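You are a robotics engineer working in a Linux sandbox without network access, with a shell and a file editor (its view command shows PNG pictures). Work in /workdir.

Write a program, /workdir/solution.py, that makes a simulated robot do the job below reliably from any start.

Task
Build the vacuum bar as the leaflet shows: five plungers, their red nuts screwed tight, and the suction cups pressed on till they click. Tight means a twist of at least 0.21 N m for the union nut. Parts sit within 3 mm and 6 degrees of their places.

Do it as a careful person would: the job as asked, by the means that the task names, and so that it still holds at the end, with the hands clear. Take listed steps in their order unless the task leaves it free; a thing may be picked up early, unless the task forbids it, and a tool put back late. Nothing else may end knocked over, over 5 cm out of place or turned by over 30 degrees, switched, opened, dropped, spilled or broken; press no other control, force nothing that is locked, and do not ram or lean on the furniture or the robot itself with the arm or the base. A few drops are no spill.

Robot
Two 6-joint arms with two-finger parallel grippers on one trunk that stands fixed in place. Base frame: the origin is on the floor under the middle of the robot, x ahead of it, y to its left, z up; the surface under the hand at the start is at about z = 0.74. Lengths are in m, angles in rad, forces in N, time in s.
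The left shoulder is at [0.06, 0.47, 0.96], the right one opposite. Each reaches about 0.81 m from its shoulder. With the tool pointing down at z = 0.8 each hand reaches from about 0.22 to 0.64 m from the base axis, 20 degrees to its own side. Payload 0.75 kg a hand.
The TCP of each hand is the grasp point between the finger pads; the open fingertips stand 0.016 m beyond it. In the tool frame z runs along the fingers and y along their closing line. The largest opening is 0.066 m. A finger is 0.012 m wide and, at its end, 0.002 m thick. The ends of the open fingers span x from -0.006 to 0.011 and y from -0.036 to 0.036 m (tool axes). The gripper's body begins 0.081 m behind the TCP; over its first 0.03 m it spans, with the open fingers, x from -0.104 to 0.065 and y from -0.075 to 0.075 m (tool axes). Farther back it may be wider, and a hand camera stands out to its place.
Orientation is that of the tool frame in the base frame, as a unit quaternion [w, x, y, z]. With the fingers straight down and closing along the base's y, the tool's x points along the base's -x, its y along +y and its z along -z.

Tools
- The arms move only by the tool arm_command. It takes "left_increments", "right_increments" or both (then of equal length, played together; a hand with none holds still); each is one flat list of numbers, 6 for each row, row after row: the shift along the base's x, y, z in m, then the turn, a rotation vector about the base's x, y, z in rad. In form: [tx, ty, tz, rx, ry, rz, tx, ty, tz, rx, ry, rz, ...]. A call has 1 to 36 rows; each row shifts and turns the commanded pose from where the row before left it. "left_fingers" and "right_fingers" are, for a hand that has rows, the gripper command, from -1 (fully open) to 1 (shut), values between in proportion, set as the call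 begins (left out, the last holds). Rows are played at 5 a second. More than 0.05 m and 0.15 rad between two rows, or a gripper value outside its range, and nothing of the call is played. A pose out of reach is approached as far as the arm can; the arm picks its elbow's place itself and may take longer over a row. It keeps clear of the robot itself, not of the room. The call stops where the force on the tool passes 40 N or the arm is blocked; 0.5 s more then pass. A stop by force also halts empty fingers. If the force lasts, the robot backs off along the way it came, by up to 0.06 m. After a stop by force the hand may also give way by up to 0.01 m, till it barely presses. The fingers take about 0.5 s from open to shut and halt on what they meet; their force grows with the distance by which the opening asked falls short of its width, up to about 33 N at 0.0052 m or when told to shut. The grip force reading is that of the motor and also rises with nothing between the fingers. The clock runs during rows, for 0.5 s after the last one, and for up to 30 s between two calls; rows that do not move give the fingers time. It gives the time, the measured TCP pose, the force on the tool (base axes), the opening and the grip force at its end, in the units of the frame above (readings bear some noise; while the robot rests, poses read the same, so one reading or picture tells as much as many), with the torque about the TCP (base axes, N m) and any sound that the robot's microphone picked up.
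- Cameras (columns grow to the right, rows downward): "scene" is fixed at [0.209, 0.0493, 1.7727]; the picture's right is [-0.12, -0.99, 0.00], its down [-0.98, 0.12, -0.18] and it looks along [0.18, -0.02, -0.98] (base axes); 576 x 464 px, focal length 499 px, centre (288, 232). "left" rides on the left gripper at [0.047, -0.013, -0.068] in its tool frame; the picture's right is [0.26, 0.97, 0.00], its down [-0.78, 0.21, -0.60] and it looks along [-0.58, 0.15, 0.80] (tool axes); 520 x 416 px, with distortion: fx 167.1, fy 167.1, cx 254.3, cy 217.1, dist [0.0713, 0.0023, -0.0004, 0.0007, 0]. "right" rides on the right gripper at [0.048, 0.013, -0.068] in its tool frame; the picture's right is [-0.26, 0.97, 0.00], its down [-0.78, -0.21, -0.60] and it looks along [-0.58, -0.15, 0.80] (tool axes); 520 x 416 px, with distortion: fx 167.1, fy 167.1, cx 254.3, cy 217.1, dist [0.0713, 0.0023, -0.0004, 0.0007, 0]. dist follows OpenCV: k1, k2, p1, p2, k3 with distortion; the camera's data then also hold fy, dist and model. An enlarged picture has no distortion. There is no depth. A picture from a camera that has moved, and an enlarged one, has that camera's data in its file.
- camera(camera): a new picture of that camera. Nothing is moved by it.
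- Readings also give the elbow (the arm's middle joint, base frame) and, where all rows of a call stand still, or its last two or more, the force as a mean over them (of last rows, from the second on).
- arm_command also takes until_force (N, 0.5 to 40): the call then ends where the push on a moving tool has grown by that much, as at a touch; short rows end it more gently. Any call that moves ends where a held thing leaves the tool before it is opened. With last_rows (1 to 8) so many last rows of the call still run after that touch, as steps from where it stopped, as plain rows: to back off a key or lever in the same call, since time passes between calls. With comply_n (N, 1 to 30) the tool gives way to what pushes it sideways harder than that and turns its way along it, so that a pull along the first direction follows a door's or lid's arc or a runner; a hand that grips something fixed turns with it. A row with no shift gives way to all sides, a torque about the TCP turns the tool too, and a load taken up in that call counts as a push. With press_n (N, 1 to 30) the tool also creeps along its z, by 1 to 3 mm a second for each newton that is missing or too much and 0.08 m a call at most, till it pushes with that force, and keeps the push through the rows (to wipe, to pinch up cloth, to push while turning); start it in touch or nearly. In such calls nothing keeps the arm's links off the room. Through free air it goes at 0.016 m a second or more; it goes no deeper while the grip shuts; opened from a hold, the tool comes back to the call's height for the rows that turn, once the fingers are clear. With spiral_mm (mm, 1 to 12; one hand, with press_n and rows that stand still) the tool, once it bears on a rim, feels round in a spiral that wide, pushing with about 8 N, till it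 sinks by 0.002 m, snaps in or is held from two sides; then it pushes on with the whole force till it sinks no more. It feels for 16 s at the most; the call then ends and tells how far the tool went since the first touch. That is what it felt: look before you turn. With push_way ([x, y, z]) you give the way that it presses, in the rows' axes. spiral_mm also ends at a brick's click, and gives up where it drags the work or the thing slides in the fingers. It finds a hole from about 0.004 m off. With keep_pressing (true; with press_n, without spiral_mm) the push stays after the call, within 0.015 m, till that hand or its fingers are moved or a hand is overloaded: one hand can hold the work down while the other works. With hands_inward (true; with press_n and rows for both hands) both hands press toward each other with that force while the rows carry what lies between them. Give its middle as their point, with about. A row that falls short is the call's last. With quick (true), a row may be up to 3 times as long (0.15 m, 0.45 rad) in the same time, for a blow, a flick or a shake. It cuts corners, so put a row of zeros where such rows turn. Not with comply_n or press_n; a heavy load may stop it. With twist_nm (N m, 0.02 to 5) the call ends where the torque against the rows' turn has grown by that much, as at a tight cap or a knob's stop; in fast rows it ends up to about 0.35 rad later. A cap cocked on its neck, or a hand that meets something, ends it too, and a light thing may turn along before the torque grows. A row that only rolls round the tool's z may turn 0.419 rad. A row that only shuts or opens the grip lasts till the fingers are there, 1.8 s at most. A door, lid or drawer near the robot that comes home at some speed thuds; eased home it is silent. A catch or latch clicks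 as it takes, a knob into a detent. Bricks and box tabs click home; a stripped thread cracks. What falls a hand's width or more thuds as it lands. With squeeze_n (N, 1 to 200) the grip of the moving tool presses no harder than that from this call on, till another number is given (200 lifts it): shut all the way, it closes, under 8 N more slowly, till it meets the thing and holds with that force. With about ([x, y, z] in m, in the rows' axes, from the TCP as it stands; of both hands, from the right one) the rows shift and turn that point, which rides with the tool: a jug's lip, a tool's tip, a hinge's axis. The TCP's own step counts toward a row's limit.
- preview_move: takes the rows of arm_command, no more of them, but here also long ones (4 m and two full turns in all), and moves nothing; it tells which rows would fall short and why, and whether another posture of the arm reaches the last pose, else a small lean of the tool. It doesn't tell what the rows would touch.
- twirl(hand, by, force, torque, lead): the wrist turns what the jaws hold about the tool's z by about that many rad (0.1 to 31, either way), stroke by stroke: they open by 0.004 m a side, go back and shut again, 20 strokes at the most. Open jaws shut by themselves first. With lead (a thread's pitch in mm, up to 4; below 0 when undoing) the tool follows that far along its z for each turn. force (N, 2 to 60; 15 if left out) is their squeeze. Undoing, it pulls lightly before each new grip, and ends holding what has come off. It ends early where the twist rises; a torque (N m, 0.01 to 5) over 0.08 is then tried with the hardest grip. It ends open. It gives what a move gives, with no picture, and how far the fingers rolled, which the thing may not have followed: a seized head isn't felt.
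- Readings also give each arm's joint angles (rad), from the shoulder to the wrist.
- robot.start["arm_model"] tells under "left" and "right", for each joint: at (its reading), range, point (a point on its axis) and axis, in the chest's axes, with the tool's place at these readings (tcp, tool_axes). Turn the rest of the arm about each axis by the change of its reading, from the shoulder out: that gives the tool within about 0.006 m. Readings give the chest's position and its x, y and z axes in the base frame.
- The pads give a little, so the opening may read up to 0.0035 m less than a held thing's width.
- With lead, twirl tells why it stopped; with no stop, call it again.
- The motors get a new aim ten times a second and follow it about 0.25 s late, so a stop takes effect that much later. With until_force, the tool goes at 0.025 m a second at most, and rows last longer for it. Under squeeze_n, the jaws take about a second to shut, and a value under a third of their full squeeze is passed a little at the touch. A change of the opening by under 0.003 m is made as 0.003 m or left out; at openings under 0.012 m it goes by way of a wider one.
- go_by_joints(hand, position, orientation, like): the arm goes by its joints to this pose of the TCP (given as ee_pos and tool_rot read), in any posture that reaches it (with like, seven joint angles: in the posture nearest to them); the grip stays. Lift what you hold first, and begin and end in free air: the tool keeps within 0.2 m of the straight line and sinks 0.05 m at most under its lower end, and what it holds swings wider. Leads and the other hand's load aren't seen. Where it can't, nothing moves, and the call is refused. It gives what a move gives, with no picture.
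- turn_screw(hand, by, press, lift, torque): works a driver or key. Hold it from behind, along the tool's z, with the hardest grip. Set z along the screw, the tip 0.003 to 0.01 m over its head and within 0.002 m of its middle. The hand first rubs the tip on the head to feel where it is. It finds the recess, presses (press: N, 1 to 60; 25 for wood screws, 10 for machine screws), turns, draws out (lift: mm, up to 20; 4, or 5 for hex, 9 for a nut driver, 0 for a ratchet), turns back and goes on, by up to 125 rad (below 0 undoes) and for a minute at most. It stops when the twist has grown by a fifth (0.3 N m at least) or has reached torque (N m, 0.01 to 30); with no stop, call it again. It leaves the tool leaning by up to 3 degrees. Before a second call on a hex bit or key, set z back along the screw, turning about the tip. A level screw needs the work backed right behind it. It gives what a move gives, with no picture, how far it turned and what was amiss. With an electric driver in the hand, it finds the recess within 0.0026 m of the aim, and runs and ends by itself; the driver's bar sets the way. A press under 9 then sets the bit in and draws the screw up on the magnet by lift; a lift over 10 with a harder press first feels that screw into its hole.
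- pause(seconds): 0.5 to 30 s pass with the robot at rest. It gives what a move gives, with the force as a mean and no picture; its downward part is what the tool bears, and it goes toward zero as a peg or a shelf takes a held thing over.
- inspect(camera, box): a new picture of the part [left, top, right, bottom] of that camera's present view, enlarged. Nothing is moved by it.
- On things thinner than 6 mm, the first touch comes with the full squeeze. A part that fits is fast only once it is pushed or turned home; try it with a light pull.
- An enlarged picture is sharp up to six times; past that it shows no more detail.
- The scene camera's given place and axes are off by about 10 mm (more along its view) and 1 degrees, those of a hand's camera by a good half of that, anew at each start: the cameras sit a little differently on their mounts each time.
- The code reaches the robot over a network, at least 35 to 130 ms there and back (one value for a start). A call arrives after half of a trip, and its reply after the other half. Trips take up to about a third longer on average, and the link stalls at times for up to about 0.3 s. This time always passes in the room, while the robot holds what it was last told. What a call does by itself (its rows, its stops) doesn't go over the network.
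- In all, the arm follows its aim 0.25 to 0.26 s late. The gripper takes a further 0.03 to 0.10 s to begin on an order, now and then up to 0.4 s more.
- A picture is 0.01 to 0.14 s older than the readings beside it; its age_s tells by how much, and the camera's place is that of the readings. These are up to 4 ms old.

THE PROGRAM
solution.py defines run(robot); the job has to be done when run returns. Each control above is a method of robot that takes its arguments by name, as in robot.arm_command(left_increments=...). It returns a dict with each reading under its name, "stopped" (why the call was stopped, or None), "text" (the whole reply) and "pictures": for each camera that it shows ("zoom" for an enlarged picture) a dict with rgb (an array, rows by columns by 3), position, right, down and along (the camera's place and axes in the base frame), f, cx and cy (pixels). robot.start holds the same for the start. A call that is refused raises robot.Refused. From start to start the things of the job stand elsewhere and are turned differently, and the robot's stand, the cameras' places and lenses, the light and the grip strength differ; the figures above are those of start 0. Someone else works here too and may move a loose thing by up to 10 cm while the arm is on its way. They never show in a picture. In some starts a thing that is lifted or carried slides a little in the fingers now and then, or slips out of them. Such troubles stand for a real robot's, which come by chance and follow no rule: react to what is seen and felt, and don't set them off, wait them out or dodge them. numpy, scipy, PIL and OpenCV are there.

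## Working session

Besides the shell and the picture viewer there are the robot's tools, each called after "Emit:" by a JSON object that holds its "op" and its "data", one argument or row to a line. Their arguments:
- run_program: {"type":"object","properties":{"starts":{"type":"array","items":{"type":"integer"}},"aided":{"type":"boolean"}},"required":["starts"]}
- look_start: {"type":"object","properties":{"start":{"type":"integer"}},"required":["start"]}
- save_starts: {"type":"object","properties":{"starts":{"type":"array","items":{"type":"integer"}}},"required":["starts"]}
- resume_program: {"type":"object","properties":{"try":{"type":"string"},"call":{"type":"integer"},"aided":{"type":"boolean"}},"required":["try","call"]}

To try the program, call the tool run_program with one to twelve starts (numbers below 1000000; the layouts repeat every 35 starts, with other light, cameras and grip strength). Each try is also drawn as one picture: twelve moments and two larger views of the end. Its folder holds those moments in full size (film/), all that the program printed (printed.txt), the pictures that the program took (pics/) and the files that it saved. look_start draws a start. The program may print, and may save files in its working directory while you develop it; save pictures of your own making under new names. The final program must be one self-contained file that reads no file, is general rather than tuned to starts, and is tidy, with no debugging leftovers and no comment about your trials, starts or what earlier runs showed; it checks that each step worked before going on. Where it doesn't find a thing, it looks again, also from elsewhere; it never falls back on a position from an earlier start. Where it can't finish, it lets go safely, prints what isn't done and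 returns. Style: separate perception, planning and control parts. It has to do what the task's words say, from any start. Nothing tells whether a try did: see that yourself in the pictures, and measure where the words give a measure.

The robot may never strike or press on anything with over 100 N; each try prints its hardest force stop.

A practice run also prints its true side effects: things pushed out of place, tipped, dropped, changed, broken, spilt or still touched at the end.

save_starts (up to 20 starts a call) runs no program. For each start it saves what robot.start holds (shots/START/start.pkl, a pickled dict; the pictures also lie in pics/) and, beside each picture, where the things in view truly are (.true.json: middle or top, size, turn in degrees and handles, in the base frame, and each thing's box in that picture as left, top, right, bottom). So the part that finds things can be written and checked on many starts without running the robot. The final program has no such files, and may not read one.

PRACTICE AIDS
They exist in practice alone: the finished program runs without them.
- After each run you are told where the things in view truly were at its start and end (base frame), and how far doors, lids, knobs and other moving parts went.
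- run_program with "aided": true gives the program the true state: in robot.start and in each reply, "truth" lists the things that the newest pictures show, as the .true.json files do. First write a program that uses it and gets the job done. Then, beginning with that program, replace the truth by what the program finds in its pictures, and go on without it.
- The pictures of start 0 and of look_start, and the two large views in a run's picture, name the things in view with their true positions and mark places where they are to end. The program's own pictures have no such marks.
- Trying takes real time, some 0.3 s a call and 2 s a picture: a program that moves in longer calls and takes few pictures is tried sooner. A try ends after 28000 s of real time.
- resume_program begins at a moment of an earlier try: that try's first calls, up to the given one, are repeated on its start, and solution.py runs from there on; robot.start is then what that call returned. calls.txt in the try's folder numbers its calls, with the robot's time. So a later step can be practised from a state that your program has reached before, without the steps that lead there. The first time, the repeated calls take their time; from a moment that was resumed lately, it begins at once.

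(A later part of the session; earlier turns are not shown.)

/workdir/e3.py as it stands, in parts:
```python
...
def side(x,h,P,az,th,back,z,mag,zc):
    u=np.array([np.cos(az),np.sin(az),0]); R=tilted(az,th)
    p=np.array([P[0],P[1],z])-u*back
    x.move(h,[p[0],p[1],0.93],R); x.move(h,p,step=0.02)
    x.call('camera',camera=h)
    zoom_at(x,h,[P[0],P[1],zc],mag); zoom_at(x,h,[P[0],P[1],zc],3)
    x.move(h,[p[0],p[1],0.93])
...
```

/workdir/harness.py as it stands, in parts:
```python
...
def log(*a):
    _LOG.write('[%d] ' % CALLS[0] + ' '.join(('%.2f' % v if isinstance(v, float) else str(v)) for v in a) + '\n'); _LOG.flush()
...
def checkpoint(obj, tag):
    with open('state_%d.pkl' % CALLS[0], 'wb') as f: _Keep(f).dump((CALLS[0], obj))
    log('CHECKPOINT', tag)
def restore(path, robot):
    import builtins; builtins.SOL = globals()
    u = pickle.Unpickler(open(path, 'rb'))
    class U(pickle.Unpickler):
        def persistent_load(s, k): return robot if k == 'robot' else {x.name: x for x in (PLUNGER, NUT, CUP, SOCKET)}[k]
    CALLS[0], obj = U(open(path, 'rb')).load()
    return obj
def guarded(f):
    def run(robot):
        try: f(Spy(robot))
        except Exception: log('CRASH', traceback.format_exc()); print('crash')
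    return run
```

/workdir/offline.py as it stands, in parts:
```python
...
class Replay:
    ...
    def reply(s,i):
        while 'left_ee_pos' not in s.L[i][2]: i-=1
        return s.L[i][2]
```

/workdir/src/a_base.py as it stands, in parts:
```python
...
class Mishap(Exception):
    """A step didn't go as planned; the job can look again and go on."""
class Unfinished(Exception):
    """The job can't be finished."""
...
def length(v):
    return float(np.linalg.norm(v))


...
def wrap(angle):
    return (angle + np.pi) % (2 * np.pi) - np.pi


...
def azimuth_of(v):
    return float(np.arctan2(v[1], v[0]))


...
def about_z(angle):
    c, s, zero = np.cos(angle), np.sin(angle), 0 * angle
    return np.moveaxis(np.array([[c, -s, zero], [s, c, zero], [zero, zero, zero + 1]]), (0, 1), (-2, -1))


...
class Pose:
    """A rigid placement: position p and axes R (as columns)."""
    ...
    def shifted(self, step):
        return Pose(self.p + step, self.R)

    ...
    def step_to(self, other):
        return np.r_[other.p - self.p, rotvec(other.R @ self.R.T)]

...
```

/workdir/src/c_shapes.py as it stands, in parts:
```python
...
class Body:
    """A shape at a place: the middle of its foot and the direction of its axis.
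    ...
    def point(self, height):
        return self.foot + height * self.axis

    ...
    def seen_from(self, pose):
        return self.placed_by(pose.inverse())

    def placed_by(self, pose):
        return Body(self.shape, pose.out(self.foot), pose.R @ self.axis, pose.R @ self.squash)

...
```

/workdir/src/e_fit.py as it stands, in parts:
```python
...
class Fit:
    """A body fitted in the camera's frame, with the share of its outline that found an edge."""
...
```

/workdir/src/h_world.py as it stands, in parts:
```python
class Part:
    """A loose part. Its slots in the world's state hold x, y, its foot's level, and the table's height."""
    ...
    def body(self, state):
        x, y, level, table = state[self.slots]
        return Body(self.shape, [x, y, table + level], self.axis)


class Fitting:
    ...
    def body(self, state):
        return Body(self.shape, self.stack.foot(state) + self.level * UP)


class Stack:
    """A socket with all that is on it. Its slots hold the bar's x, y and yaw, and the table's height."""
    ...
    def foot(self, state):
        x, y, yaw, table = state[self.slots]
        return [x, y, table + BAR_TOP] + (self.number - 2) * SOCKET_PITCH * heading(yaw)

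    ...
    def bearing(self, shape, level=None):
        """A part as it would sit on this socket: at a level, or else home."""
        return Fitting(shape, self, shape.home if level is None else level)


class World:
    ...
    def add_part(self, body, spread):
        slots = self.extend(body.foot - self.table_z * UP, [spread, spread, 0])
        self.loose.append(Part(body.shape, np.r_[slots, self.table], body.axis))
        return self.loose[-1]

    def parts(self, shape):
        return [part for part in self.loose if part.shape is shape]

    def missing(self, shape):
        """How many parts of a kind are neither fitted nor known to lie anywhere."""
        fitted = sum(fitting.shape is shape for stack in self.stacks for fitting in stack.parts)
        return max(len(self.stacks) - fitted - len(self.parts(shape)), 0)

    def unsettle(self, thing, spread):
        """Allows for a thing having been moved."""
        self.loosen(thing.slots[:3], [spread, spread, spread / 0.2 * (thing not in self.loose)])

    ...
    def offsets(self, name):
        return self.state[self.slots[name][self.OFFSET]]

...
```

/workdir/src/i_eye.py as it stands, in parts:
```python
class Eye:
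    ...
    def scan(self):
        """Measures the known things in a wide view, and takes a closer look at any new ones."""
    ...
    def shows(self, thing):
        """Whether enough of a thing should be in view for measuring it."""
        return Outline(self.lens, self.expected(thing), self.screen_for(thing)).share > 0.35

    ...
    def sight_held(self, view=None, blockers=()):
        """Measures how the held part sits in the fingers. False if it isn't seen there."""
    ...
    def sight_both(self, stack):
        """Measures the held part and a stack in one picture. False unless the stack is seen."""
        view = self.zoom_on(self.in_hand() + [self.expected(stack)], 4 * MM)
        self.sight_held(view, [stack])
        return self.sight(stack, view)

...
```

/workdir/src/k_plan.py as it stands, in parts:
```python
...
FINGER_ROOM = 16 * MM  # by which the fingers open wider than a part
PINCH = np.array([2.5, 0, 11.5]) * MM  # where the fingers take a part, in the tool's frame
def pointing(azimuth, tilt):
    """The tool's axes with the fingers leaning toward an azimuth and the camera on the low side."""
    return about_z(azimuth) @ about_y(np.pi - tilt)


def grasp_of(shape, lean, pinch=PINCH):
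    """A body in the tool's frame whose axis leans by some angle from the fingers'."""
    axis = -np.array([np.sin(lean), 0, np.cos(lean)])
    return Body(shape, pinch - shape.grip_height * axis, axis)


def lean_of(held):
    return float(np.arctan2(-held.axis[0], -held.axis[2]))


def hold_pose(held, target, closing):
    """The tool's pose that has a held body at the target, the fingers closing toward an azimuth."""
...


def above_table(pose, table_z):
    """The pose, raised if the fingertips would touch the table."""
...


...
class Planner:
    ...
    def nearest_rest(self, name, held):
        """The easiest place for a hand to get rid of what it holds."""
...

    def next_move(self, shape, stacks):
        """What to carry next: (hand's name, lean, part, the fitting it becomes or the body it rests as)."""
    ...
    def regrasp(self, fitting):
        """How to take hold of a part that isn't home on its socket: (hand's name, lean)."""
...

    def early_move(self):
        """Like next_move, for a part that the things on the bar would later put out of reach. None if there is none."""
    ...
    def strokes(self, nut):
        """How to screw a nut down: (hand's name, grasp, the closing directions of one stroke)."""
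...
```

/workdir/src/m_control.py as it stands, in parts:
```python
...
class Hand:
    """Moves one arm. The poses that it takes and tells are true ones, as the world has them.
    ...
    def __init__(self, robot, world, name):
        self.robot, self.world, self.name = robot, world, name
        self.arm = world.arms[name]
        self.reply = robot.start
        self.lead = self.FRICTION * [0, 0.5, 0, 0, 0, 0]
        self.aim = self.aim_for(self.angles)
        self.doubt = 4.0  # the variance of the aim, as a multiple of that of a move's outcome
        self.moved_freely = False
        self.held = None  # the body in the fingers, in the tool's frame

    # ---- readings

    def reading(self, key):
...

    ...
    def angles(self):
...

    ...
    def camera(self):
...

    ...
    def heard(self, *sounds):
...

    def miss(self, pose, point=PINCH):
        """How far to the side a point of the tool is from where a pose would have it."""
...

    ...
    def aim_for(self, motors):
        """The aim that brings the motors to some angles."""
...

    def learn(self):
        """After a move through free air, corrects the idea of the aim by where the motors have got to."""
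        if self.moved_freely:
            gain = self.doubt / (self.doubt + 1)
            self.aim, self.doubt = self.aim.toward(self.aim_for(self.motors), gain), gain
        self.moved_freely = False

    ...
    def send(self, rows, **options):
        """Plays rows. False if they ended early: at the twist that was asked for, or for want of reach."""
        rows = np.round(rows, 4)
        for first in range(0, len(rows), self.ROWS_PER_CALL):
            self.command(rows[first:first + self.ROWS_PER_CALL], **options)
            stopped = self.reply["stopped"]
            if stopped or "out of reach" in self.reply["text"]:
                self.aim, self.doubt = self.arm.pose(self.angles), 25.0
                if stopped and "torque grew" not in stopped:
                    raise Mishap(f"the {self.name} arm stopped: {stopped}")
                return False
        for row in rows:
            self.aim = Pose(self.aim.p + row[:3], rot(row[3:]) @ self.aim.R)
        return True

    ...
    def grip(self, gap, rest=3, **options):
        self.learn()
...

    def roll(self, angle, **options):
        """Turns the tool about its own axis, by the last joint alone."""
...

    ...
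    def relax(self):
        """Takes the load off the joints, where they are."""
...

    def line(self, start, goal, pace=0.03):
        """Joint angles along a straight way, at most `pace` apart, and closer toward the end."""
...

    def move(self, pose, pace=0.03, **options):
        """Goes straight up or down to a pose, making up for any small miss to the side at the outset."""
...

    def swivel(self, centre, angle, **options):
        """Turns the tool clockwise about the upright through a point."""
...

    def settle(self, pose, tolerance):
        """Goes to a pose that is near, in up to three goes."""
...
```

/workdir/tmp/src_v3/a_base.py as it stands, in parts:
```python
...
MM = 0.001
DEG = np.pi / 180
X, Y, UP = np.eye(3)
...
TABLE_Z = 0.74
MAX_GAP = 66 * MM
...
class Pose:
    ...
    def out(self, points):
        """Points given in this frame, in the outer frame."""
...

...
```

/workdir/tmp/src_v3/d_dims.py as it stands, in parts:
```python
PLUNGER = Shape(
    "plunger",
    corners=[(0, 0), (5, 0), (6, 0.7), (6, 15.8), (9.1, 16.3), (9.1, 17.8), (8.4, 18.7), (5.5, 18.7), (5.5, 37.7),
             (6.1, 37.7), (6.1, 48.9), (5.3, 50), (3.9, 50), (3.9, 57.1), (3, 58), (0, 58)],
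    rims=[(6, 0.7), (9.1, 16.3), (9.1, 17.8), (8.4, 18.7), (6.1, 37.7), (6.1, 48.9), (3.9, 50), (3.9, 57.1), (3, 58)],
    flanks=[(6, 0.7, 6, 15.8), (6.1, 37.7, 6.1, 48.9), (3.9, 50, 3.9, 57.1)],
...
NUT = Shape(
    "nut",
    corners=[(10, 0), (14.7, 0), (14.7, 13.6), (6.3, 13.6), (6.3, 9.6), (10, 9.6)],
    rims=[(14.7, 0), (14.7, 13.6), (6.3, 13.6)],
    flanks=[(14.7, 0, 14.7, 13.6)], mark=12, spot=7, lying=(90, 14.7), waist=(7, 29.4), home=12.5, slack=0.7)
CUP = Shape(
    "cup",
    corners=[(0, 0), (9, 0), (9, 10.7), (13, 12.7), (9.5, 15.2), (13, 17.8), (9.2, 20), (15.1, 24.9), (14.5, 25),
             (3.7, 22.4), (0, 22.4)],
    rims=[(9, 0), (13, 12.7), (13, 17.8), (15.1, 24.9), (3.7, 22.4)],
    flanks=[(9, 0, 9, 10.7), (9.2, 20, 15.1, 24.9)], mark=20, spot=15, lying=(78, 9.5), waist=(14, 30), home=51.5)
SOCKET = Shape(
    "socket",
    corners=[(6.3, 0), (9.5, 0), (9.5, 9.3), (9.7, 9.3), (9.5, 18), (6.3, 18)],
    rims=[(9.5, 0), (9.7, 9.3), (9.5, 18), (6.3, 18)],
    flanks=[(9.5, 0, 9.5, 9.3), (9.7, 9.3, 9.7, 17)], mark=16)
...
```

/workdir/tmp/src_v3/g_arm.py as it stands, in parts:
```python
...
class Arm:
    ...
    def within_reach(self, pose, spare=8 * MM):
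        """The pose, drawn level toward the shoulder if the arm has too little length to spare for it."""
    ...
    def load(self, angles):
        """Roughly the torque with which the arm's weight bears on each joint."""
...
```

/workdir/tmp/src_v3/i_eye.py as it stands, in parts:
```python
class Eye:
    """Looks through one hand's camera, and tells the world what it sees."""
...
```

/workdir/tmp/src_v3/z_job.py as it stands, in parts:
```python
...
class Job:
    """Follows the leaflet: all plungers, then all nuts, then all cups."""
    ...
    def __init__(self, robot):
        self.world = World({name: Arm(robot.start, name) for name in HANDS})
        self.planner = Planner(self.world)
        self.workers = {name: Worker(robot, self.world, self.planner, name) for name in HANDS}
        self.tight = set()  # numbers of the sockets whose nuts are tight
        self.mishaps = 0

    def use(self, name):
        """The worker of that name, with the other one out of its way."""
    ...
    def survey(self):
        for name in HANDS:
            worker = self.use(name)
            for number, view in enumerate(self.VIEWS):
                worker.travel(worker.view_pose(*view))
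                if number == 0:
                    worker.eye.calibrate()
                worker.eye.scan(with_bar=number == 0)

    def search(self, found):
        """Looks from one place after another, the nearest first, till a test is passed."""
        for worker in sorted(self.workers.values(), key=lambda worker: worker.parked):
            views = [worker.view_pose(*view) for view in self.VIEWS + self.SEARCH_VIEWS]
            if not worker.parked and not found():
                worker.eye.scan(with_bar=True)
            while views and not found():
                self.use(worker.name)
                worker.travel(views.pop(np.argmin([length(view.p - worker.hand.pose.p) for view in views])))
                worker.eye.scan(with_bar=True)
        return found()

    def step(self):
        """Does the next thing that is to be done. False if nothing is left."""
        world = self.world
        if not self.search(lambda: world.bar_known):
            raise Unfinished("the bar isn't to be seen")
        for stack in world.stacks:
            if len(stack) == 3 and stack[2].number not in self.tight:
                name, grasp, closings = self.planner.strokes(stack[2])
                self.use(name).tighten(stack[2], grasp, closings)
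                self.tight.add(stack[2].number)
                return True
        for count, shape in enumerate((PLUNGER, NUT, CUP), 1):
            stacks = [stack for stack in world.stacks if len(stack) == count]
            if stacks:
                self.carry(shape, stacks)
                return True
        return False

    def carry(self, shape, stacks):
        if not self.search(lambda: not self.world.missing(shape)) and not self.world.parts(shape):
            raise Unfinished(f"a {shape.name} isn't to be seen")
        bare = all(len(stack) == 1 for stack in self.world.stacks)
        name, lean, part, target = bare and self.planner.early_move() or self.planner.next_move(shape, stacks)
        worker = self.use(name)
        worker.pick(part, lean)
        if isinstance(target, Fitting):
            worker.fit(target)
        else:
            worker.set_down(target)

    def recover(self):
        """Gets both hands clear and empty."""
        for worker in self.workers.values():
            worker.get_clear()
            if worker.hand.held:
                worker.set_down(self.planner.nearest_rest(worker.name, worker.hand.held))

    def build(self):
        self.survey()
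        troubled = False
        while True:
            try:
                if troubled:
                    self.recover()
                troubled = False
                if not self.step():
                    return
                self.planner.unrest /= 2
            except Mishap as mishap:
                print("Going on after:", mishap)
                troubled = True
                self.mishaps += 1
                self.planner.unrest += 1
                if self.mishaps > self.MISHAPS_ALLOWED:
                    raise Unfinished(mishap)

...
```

```bash
cd /workdir && python3 - <<'EOF'
def sub(path, old, new, count=1):
    s = open(path).read()
    assert s.count(old) >= 1, (path, old)
    open(path, 'w').write(s.replace(old, new, count))
p = 'src/m_control.py'
sub(p, '''        self.lead = self.FRICTION * [0, 0.5, 0, 0, 0, 0]
        self.aim = self.aim_for(self.angles)
        self.doubt = 4.0  # the variance of the aim, as a multiple of that of a move's outcome
        self.moved_freely = False
        self.held = None  # the body in the fingers, in the tool's frame
''', '''        self.held = None  # the body in the fingers, in the tool's frame
        self.guess_aim()
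''')
sub(p, '''    def learn(self):''', '''    def guess_aim(self):
        """At the start and after a stop, the robot aims so as to stay where it is."""
        self.lead = self.FRICTION * [0, 0.5, 0, 0, 0, 0]
        self.aim = self.aim_for(self.angles)
        self.doubt = 4.0  # the variance of the aim, as a multiple of that of a move's outcome
        self.moved_freely = False

    def learn(self):''')
sub(p, "self.aim, self.doubt = self.arm.pose(self.angles), 25.0", "self.guess_aim()")
EOF
cat > src/p_skills.py <<'EOF'


# ======================================================================
# Control: the skills of one hand
# ======================================================================

class Worker:
    """One hand with its camera. Each skill checks its outcome, and raises Mishap if it failed."""
    FREE_TURN = 18.4  # radians: a little less than a nut turns before it bears on its seat
    ON_THREAD = NUT.home + 9 * MM  # a nut above this level is caught on the plunger
    SNUG, FIRM, TIGHT = 0.15, 0.27, 0.38  # N m as read, which includes the joint's friction
    CUP_SQUEEZE = 12  # newtons, which leave a cup nearly round

    def __init__(self, robot, world, planner, name):
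        self.world, self.planner, self.name = world, planner, name
        self.hand = Hand(robot, world, name)
        self.eye = Eye(robot, world, self.hand)
        self.side = self.hand.arm.side
        self.parked = False

    # ---- getting about

    def travel(self, goal, down=True, **options):
        """Goes up, across, and then, unless told not to, down to a pose."""
        hand, start = self.hand, self.hand.pose
        self.parked = False
        step = start.step_to(goal)
        if down and length(step[:2]) < 0.02 and length(step[3:]) < 0.1:
            hand.move(goal, **options)
            return
        route = self.planner.route(self.name, start, goal, hand.held)
        path = hand.line(start, hand.arm.pose(route[0])) + list(route[1:])
        hand.play(path + hand.line(hand.arm.pose(route[-1]), goal) * down, rest=1, **options)

    def rise(self):
        self.travel(self.hand.pose, down=False)

    def park(self):
        if not self.parked:
            self.travel(Pose([0.3, self.side * 0.52, 1.05], pointing(0, 0.2)))
            self.parked = True

    def view_pose(self, x, y, azimuth, tilt, distance):
        """The pose that points at a spot of the table; y and the azimuth count toward the hand's own side."""
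        R = pointing(self.side * azimuth * DEG, tilt * DEG)
        return self.hand.arm.within_reach(Pose([x, self.side * y, TABLE_Z] - distance * R[:, 2], R))

    # ---- taking and setting down

    def confirm(self, part):
        """Measures a loose part if it should show, and forgets it if it isn't there."""
        if self.eye.shows(part) and not self.eye.sight(part):
            self.world.loose.remove(part)
            raise Mishap(f"a {part.shape.name} isn't where it was")

    def seize(self, thing):
        """Shuts the fingers on a thing that is between them."""
        hand, shape = self.hand, thing.shape
        hand.grip(0, rest=6 if shape is CUP else 3, squeeze_n=self.CUP_SQUEEZE if shape is CUP else 200)
        if not -10 * MM < hand.gap - shape.grip_width < 2 * MM:
            self.world.unsettle(thing, 10 * MM)
            raise Mishap(f"the fingers missed a {shape.name}")

    def pick(self, part, lean):
        world, hand, shape = self.world, self.hand, part.shape

        def goal(height=0.0):
            pose = hold_pose(grasp_of(shape, lean), world.body(part), closing)
            return above_table(pose, world.table_z).shifted(height * UP)

        closing = self.planner.closing(self.name, part, lean)
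        self.travel(goal(), down=False, gap=shape.grip_width + FINGER_ROOM)
        self.eye.scan()
        self.confirm(part)
        closing = self.planner.closing(self.name, part, lean)
        self.travel(goal(16 * MM))
        self.confirm(part)
        hand.settle(goal(), 2 * MM)
        self.seize(part)
        hand.held = world.body(part).seen_from(hand.pose)
        world.loose.remove(part)
        self.rise()
        self.check_held()

    def holding(self):
        return self.hand.held is not None and self.hand.gap > self.hand.held.shape.grip_width / 2

    def check_grip(self):
        if not self.holding():
            raise Mishap(f"a {self.hand.held.shape.name} slipped out")

    def check_held(self):
        self.check_grip()
        self.eye.sight_held()

    def release(self):
        """Takes the load off the arm, and opens the fingers."""
        hand = self.hand
        hand.relax()
        hand.grip(min(hand.gap + FINGER_ROOM + 2 * MM, MAX_GAP), squeeze_n=200)
        hand.held = None

    def set_down(self, rest):
        """Leaves the held part on the table as a given body."""
        hand = self.hand

        def goal(height):
            return above_table(hold_pose(hand.held, rest, closing), self.world.table_z).shifted(height * UP)

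        closing = self.planner.closing(self.name, rest, lean_of(hand.held))
        self.travel(goal(15 * MM))
        self.check_held()
        hand.move(goal(-1.5 * MM), 4 * MM, push=0)
        left = hand.held.placed_by(hand.pose)
        self.release()
        part = self.world.add_part(Body(rest.shape, np.r_[left.foot[:2], rest.foot[2]], rest.axis), 3 * MM)
        self.rise()
        self.confirm(part)

    # ---- fitting

    def level(self, stack):
        """How high the held part's foot is above the bar."""
        return self.hand.pose.out(self.hand.held.foot)[2] - self.world.body(stack).foot[2]

    def fitting_pose(self, stack, closing, level):
        """The pose that has the held part on a stack's axis, its foot at a level."""
        held = self.hand.held
        return hold_pose(held, self.world.body(stack.bearing(held.shape, level)), closing)

    def line_up(self, stack, goal):
        """Brings the held part down to just above a stack, correcting by what the camera sees. False if it is off."""
        top, seen = stack.shape.height, False
        for height in (13 * MM, 4 * MM):
            self.hand.move(goal(top + height), 0.01)
            self.check_grip()
            seen |= self.eye.sight_both(stack)
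        if not seen:
            raise Mishap("lost sight of the socket")
        return self.hand.miss(goal(top), self.hand.held.foot) < 2.5 * MM

    def fit(self, stack):
        """Puts the held part on a stack."""
        fitting = stack.bearing(self.hand.held.shape)
        for _ in range(2):
            closing = self.planner.closing(self.name, fitting, lean_of(self.hand.held))
            goal = functools.partial(self.fitting_pose, stack, closing)
            self.travel(goal(stack.shape.height + 45 * MM))
            self.check_grip()
            if self.eye.sight_both(stack):
                break
            self.eye.scan()
        else:
            raise Mishap("the bar isn't where it was")
        lower = {PLUNGER: self.lower_plunger, NUT: self.lower_nut, CUP: self.lower_cup}[fitting.shape]
        for _ in range(6):
            if self.line_up(stack, goal):
                entered = lower(fitting, goal)
                self.world.unsettle(stack, 1 * MM)
                if entered:
                    self.leave(fitting)
                    return
        raise Mishap(f"a {fitting.shape.name} wouldn't go on")

    def leave(self, fitting):
        """Lets go of a part on its stack, and looks how it sits."""
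        self.check_grip()
        self.release()
        fitting.stack.parts.append(fitting)
        self.check_top(fitting.stack)
        self.rise()

    def lower_plunger(self, fitting, goal):
        stack = fitting.stack
        self.hand.move(goal(SOCKET.height - 8 * MM), 3 * MM, push=0)
        if self.level(stack) > SOCKET.height - 4 * MM:
            return False
        self.hand.move(goal(PLUNGER.home), 5 * MM, push=1)
        return self.level(stack) < PLUNGER.home + 5 * MM

    def lower_nut(self, fitting, goal):
        """Passes the plunger's tip, centres the nut once more for the sleeve, and goes on down to the thread."""
        hand, stack, top = self.hand, fitting.stack, fitting.stack.shape.height
        hand.move(goal(top - 13 * MM), 5 * MM, push=0)
        if self.level(stack) > top - 10.5 * MM:
            return False
        self.eye.sight_both(stack)
        hand.move(goal(top - 26 * MM), 3 * MM, push=0)
        if self.level(stack) > top - 22 * MM:
            return False
        fitting.level = NUT.home + 4.5 * MM
        hand.move(goal(fitting.level), 6 * MM, push=0)
        return self.level(stack) < fitting.level + 4 * MM

    def lower_cup(self, fitting, goal):
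        top = fitting.stack.shape.height
        self.hand.move(goal(top - 6 * MM), 2 * MM, push=0)
        return self.level(fitting.stack) < top - 1.8 * MM and self.press_cup(fitting, goal)

    def press_cup(self, fitting, goal):
        """Pushes straight down, harder step by step, till the cup snaps home."""
        hand = self.hand
        hand.grip(0, rest=2, squeeze_n=200)
        for force in range(6, 28, 3):
            hand.move(goal(CUP.home), push=force)
            if hand.heard("snap", "click"):
                fitting.fast = True
                return True
        hand.relax()
        hand.grip(0, squeeze_n=self.CUP_SQUEEZE)
        return False

    def sight_top(self, stack):
        """Looks at the part that tops a stack, and notes whether it is home. False if it isn't seen."""
        top = stack.parts[-1]
        if top.shape is PLUNGER:
            top.fast = self.eye.sight(stack)
            return top.fast
        if not self.eye.sight_top(stack, self.ON_THREAD if top.turned else PLUNGER.height):
            return False
        if top.shape is CUP:
            top.fast = top.level < CUP.home + (3 if top.fast else 1.5) * MM
        return True

    def check_top(self, stack):
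        """Makes sure of the part that tops a stack. If the stack shows without it, it is struck out."""
        for again in (False, True):
            if again:
                self.hand.move(self.hand.pose.shifted(45 * MM * UP))
                self.eye.scan()
            if self.sight_top(stack):
                return
        top = stack.parts.pop()
        if top.turned or top.fast or not self.eye.sight(stack):
            stack.parts.append(top)
        raise Mishap(f"a {top.shape.name} isn't seen on its socket")

    def refit(self, fitting, lean):
        """Takes hold of a part that hasn't gone home on its stack, and fits it again."""
        hand, stack, shape = self.hand, fitting.stack, fitting.shape

        def goal(height=0.0):
            return hold_pose(grasp_of(shape, lean), self.world.body(fitting), closing).shifted(height * UP)

        closing = self.planner.closing(self.name, fitting, lean)
        self.travel(goal(20 * MM), gap=shape.grip_width + FINGER_ROOM)
        self.check_top(stack)
        if not fitting.fast and (shape is not NUT or fitting.level > self.ON_THREAD):
            hand.settle(goal(), 1.5 * MM)
            self.seize(fitting)
            hand.held = self.world.body(stack.parts.pop()).seen_from(hand.pose)
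            if shape is CUP and self.press_cup(fitting, functools.partial(self.fitting_pose, stack, closing)):
                self.leave(fitting)
            else:
                self.fit(stack)

    # ---- screwing

    def tighten(self, nut, grasp, closings):
        """Screws a nut down, stroke by stroke, till it is tight."""
        hand, stack, gap = self.hand, nut.stack, NUT.grip_width + FINGER_ROOM - 2 * MM
        first, last = closings[0], closings[-1]

        def goal(closing):
            return hold_pose(grasp, self.world.body(nut), closing)

        self.travel(goal(first).shifted(12 * MM * UP), gap=gap)
        twists = []  # those felt since the nut bears on its seat
        while not nut.fast:
            self.check_top(stack)
            if nut.level > self.ON_THREAD or nut.turned > 2 * self.FREE_TURN:
                nut.turned = 0.0
                raise Mishap("a nut doesn't go down its thread")
            hand.settle(goal(first), 1.5 * MM)
            self.seize(nut)
            nut.fast = self.stroke(nut, first - last, twists, abs(lean_of(grasp)) < DEG)
            hand.relax()
            hand.grip(gap)
            self.world.unsettle(stack, 2 * MM)
            self.check_top(stack)
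            if not nut.fast:
                closing = (first + last) / 2 + wrap(azimuth_of(hand.pose.R[:, 1]) - (first + last) / 2)
                hand.settle(goal(closing), 2.5 * MM)
                self.turn(nut, closing - first, abs(lean_of(grasp)) < DEG)
        nut.level = NUT.home
        self.rise()

    def turn(self, nut, angle, upright, gripping=False):
        """Turns the hand clockwise about a nut. False if the twist stopped it."""
        if upright:
            return self.hand.roll(angle, **({"twist_nm": 0.4} if gripping and angle > 0.5 else {}))
        return self.hand.swivel(self.world.body(nut).foot, angle, push=0 if gripping else None)

    def stroke(self, nut, arc, twists, upright):
        """Turns the gripped nut by up to an arc: briskly while it is free, then step by step. True once it is tight."""
        while arc > 0.03:
            small = (0.07 if twists else 0.3) if upright else 0.15
            step = min(max(self.FREE_TURN - nut.turned, small), arc)
            if not self.turn(nut, step, upright, gripping=True):
                nut.turned = self.FREE_TURN
                return False
            arc, nut.turned = arc - step, nut.turned + step
            twists.append(self.hand.twist)
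            if nut.turned < self.FREE_TURN or np.mean(twists[-3:]) < self.SNUG:
                twists.clear()
            if self.tight(twists) if upright else nut.turned > 20.8 or len(twists) > 1 and np.mean(twists[-2:]) > 0.5:
                return True
        return False

    def tight(self, twists):
        """Whether the twist has got high enough, or stays as high as the fingers can make it."""
        return (len(twists) > 1 and np.mean(twists[-2:]) > self.TIGHT
                or len(twists) > 11 and np.mean(twists[-10:]) > self.FIRM)

    # ---- after a mishap

    def get_clear(self):
        """Lets go of anything that is fixed, and lifts the hand."""
        if not self.holding():
            self.hand.held = None
            if self.hand.gap < NUT.grip_width + 3 * MM and not self.parked:
                self.release()
        if not self.parked:
            self.rise()

    def look_on(self, stack):
        """Looks whether a lost part has fallen on a stack."""
        if stack.wanted and self.eye.shows(stack):
            stack.parts.append(stack.bearing(stack.wanted))
            if not self.sight_top(stack):
                stack.parts.pop()
EOF
python3 - <<'EOF'
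p = '/workdir/src/z_job.py'
s = open(p).read()
s = s.replace('''        self.tight = set()  # numbers of the sockets whose nuts are tight
''', '''        self.target = None  # the stack that the last part was meant for
''')
s = s.replace('worker.eye.scan(with_bar=number == 0)', 'worker.eye.scan()').replace('scan(with_bar=True)', 'scan()')
a, b = s.index('    def step(self)'), s.index('    def build(self)')
s = s[:a] + '''    def step(self):
        """Does the next thing that is to be done. False if nothing is left."""
        world = self.world
        if not self.search(lambda: world.bar_sure) and not world.bar_known:
            raise Unfinished("the bar isn't to be seen")
        for stack in world.stacks:
            if stack.parts and not stack.parts[-1].fast:
                self.secure(stack.parts[-1])
                return True
        for shape in ORDER:
            stacks = [stack for stack in world.stacks if stack.wanted is shape]
            if stacks:
                self.carry(shape, stacks)
                return True
        return False

    def secure(self, fitting):
        """Brings home a part that is on its stack."""
        if fitting.shape is NUT and fitting.level < Worker.ON_THREAD:
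            name, grasp, closings = self.planner.strokes(fitting)
            self.use(name).tighten(fitting, grasp, closings)
        else:
            name, lean = self.planner.regrasp(fitting)
            self.use(name).refit(fitting, lean)

    def carry(self, shape, stacks):
        if not self.search(lambda: not self.world.missing(shape)) and not self.world.parts(shape):
            raise Unfinished(f"a {shape.name} isn't to be seen")
        bare = not any(stack.parts for stack in self.world.stacks)
        name, lean, part, target = bare and self.planner.early_move() or self.planner.next_move(shape, stacks)
        worker = self.use(name)
        worker.pick(part, lean)
        if isinstance(target, Fitting):
            self.target = target
            worker.fit(target.stack)
        else:
            worker.set_down(target)
        self.target = None

    def recover(self):
        """Gets both hands clear and empty."""
        for worker in self.workers.values():
            worker.get_clear()
            if worker.hand.held:
                worker.set_down(self.planner.nearest_rest(worker.name, worker.hand.held))
            elif self.target and self.target.stack.wanted is self.target.shape and not worker.parked:
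                worker.look_on(self.target.stack)
        self.target, self.world.bar_sure = None, False

''' + s[b:]
open(p, 'w').write(s)
EOF
cat > w.py <<'EOF'
# ---------------- logging wrapper ----------------
def _fmt(v):
    if isinstance(v, Part): return 'Part(%s)' % v.shape.name
    if isinstance(v, Fitting): return 'Fit(%s,%d,%.1f)' % (v.shape.name, v.stack.number, v.level * 1000)
    if isinstance(v, Stack): return 'Stack(%d,%d)' % (v.number, len(v.parts))
    if isinstance(v, Body): return 'Body(%s,%s,%s)' % (v.shape.name, v.foot * 1000, (v.axis / DEG).round(1))
    if isinstance(v, Shape): return v.name
    if isinstance(v, Pose): return 'Pose(%s)' % (v.p * 1000)
    if isinstance(v, (float, np.floating)): return '%.4g' % v
    if isinstance(v, (tuple, list)): return '(' + ','.join(_fmt(x) for x in v[:6]) + ')'
    if isinstance(v, np.ndarray): return 'arr%s' % (v.shape,) if v.size > 6 else str(v.round(3).tolist())
    if callable(v) or isinstance(v, (View, Fit)): return '.'
    return str(v)
DEPTH = [0]
def trace(cls, name, before=True, after=None):
    f = getattr(cls, name)
    @functools.wraps(f)
    def g(self, *a, **k):
        who = getattr(self, 'name', None) or getattr(getattr(self, 'hand', None), 'name', ' ')
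        head = ' ' * DEPTH[0] + who[0] + '.' + name + _fmt(a)
        if before: log(head); DEPTH[0] += 1
        try: r = f(self, *a, **k)
        finally:
            if before: DEPTH[0] -= 1
        if not before or r is not None or after: log(head if not before else ' ' * DEPTH[0] + name, '->', _fmt(r), after(self, r, *a) if after else '')
        return r
    setattr(cls, name, g)
for _n in [n for n in vars(Worker) if n[0] != '_' and callable(getattr(Worker, n)) and n not in ('view_pose', 'holding', 'level', 'travel', 'rise', 'confirm', 'check_held', 'check_grip', 'tight', 'fitting_pose', 'turn', 'check_top', 'sight_top', 'seize', 'release', 'leave', 'park')]: trace(Worker, _n)
for _n in ('next_move', 'early_move', 'strokes', 'regrasp'): trace(Planner, _n, False)
trace(Job, 'recover', False)
def _held(s, r, *a):
    h = s.hand.held
    return 'pinch %s axis %s' % ((h.point(h.shape.grip_height) - PINCH) * 1000, np.array([lean_of(h), h.axis[1]]) / DEG) + ' ' + SCORE[0] if h else ''
def _world(s, r, *a):
    w = s.world
    return '%s bar %s %s off %s tz %.1f' % (''.join(p.shape.name[0] for p in w.loose), w.state[w.bar] * [1000, 1000, 1 / DEG], w.bar_sure, w.offsets(s.hand.name) / DEG, w.table_z * 1000)
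trace(Eye, 'sight_held', False, _held)
trace(Eye, 'scan', False, _world)
trace(Eye, 'calibrate', False, lambda s, r: s.world.state[s.world.slots[s.hand.name][12:15]] * 1000)
trace(Eye, 'adopt', False, lambda s, r, *a: _fmt(s.world.body(s.world.loose[-1])) + ' %.2f' % a[0].score)
trace(Eye, 'sight_top', False, lambda s, r, st, *a: '%s tilt %.1f %s bar %s' % (_fmt(st.parts[-1]), st.parts[-1].tilt / DEG, ' '.join(SCORE[2::-1]), s.world.state[s.world.bar] * [1000, 1000, 1 / DEG]))
_believable = Eye.believable
SCORE = ['']
def believable(self, fit, *a):
    SCORE[:] = ['%.2f/%.2f' % (fit.score, fit.share) if fit else 'nofit'] + SCORE[:2]
    return _believable(self, fit, *a)
Eye.believable = believable
_sight = Eye.sight
def sight(self, thing, *a, **k):
    b = self.world.body(thing).foot - self.hand.pose.out(PINCH)
    r = _sight(self, thing, *a, **k)
    log(' ' * DEPTH[0] + 'sight', _fmt(thing), r, SCORE[0], 'rel', (self.world.body(thing).foot - self.hand.pose.out(PINCH)) * 1000, 'chg', (self.world.body(thing).foot - self.hand.pose.out(PINCH) - b) * 1000)
    return r
Eye.sight = sight
_play = Hand.play
GOAL = [None]
def play(self, path, *a, **k):
    GOAL[0] = self.arm.pose(path[-1])
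    return _play(self, path, *a, **k)
Hand.play = play
_command = Hand.command
def command(self, rows, gap=None, **o):
    _command(self, rows, gap, **o); r = self.reply; P = self.pose
    e = '' if GOAL[0] is None else 'e %s' % ((P.out(PINCH) - GOAL[0].out(PINCH)) @ about_z(self.angles[0]) * 1000); GOAL[0] = None
    near = [t for t in (self.robot.truth or []) if 'nut' in str(t.get('name')) and length(np.array(t.get('middle', [0, 0, 0])) - P.out(PINCH)) < 0.02] if isinstance(self.robot.truth, list) else []
    log(' ' * DEPTH[0] + '.', self.name[0], 't%.0f n%d' % (r['t'], len(rows)), 'p', P.out(PINCH) * 1000, e, 'az %.0f' % (azimuth_of(P.R[:, 1]) / DEG), 'F', self.reading('contact_force'), 'T %.2f gap %.1f' % (self.twist, self.gap * 1000), r['stopped'] or '', r.get('heard') or '', 'REACH' if 'out of reach' in r['text'] else '', ' '.join('%s=%s' % kv for kv in o.items()))
Hand.command = command
_step = Job.step
def step(self):
    checkpoint(self, 't %.0f %s' % (max(w.hand.reply['t'] for w in self.workers.values()), [len(s.parts) for s in self.world.stacks]))
    return _step(self)
Job.step = step
_print = print
SAID = []
def print(*a):
    log('PRINT', *a); SAID.append(' '.join(map(str, a)))
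    if SAID[-1].startswith('Going') and SAID.count(SAID[-1]) > 5: raise RuntimeError('stuck')
    if not SAID[-1].startswith('Going'): _print(*a)
_run = run
RESUME = None
def _go(robot):
    if RESUME:
        job = restore(RESUME, robot)
        Job.survey = lambda self: None
        Job.__new__ = lambda cls, *a: job
        Job.__init__ = lambda self, *a: None
    _run(robot)
    log('END'); _print(len(SAID), 'mishaps')
run = guarded(_go)
EOF
./build.sh w.py; ls shots/0; python3 -c "
import json,glob
print(json.dumps(json.load(open(glob.glob('/workdir/shots/0/pics/*scene*.true.json')[0])))[:900])"; cat t_plan.py
```

```text
2276 solution.py
pics
start.pkl
{"time_s": 0.0, "things": [{"name": "vacuum bar", "centre": [0.444, 0.015, 0.773], "size": [0.366, 0.09, 0.066], "yaw": -87.0, "tilt": 0, "foot_top_z": [0.74, 0.806], "box": [232, 168, 380, 220]}, {"name": "spring plunger", "centre": [0.3, 0.062, 0.769], "size": [0.018, 0.018, 0.058], "yaw": -174.0, "tilt": 0, "foot_top_z": [0.74, 0.798], "box": [272, 270, 281, 279]}, {"name": "spring plunger", "centre": [0.621, 0.224, 0.769], "size": [0.018, 0.018, 0.058], "yaw": -70.0, "tilt": 0, "foot_top_z": [0.74, 0.798], "box": [175, 127, 185, 141]}, {"name": "spring plunger", "centre": [0.38, 0.322, 0.769], "size": [0.018, 0.018, 0.058], "yaw": 131.0, "tilt": 0, "foot_top_z": [0.74, 0.798], "box": [137, 248, 149, 258]}, {"name": "spring plunger", "centre": [0.669, 0.234, 0.769], "size": [0.018, 0.018, 0.058], "yaw": 10.0, "tilt": 0, "foot_top_z": [0.74, 0.798], "box": [168, 106, 179, 121]}, {"name
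exec(open('/workdir/dev.py').read())
import sys
names = {'spring plunger': PLUNGER, 'union nut': NUT, 'suction cup': CUP}
def make(n):
    start = pickle.load(open(f'shots/{n}/start.pkl','rb'))
    world = World({name: Arm(start, name) for name in HANDS})
    things = json.load(open(f'shots/{n}/pics/000_scene.true.json'))['things']
    for t in things:
        if t['name']=='vacuum bar':
            world.reset(world.bar, [t['centre'][0], t['centre'][1], (t['yaw']%180)*DEG], [.001]*3); world.bar_known=True
        elif t['name'] in names:
            s=names[t['name']]
            if t['tilt']>45:
                axis,level=s.on_side(t['yaw']*DEG); b=Body(s,np.r_[t['centre'][:2],.74+level]-axis*s.height/2*[1,1,0],axis)
            else: b=Body(s,np.r_[t['centre'][:2],.74])
            world.add_part(b,.001)
    return world
def ground(cls, world):
    along, beyond, _ = np.moveaxis(world.bar_frame().into(cls.grid(0)) * [1, -1, 1], -1, 0)
    g=cls.grid(0)
    heights=np.where((g[...,0]<.22)|(g[...,0]>.8)|(np.abs(g[...,1])>.6),cls.FLAT_THINGS,-1.)
    heights[(np.abs(np.abs(along) - 151 * MM) < 16 * MM) & (np.abs(beyond) < 46 * MM)] = cls.FLAT_THINGS
    heights[(np.abs(along) < 185 * MM) & (np.abs(beyond) < 21 * MM)] = BAR_TOP
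    return heights.astype(np.float32)
Obstacles.ground=classmethod(ground)
if __name__=='__main__':
  for n in map(int,sys.argv[1:]):
    world=make(n); planner=Planner(world); out=[]; t0=time.process_time(); tmax=0
    try:
      for count,shape in enumerate((PLUNGER,NUT,CUP),1):
        for k in range(14):
            stacks=[s for s in world.stacks if len(s)==count]
            if not stacks: break
            t=time.process_time()
            name,lean,part,target=all(len(s)==1 for s in world.stacks) and planner.early_move() or planner.next_move(shape,stacks); tmax=max(tmax,time.process_time()-t)
            c0=planner.closing(name,part,lean)
            world.loose.remove(part)
            if isinstance(target,Fitting):
                c1=planner.closing(name,target,lean)
                world.stacks[target.number].append(target); s=f'{name[0]}{lean/DEG:.0f}>{target.number}'
                if shape is NUT:
                    nm,g,cl=planner.strokes(target); s+=f'[{nm[0]}{lean_of(g)/DEG:.0f}:{(cl[0]-cl[-1])/DEG:.0f}]'
            else:
                world.add_part(target,.001); s=f'{name[0]}{lean/DEG:.0f}>T{"L" if target.lying else ""}{target.shape.name[0]}'
            out.append(s)
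        out.append('|')
    except Mishap as e: out.append('MISHAP '+str(e))
    print(n,world.state[world.bar]*[1,1,1/DEG],' '.join(out),'cpu %.1f max %.1f'%(time.process_time()-t0,tmax),flush=True)
```

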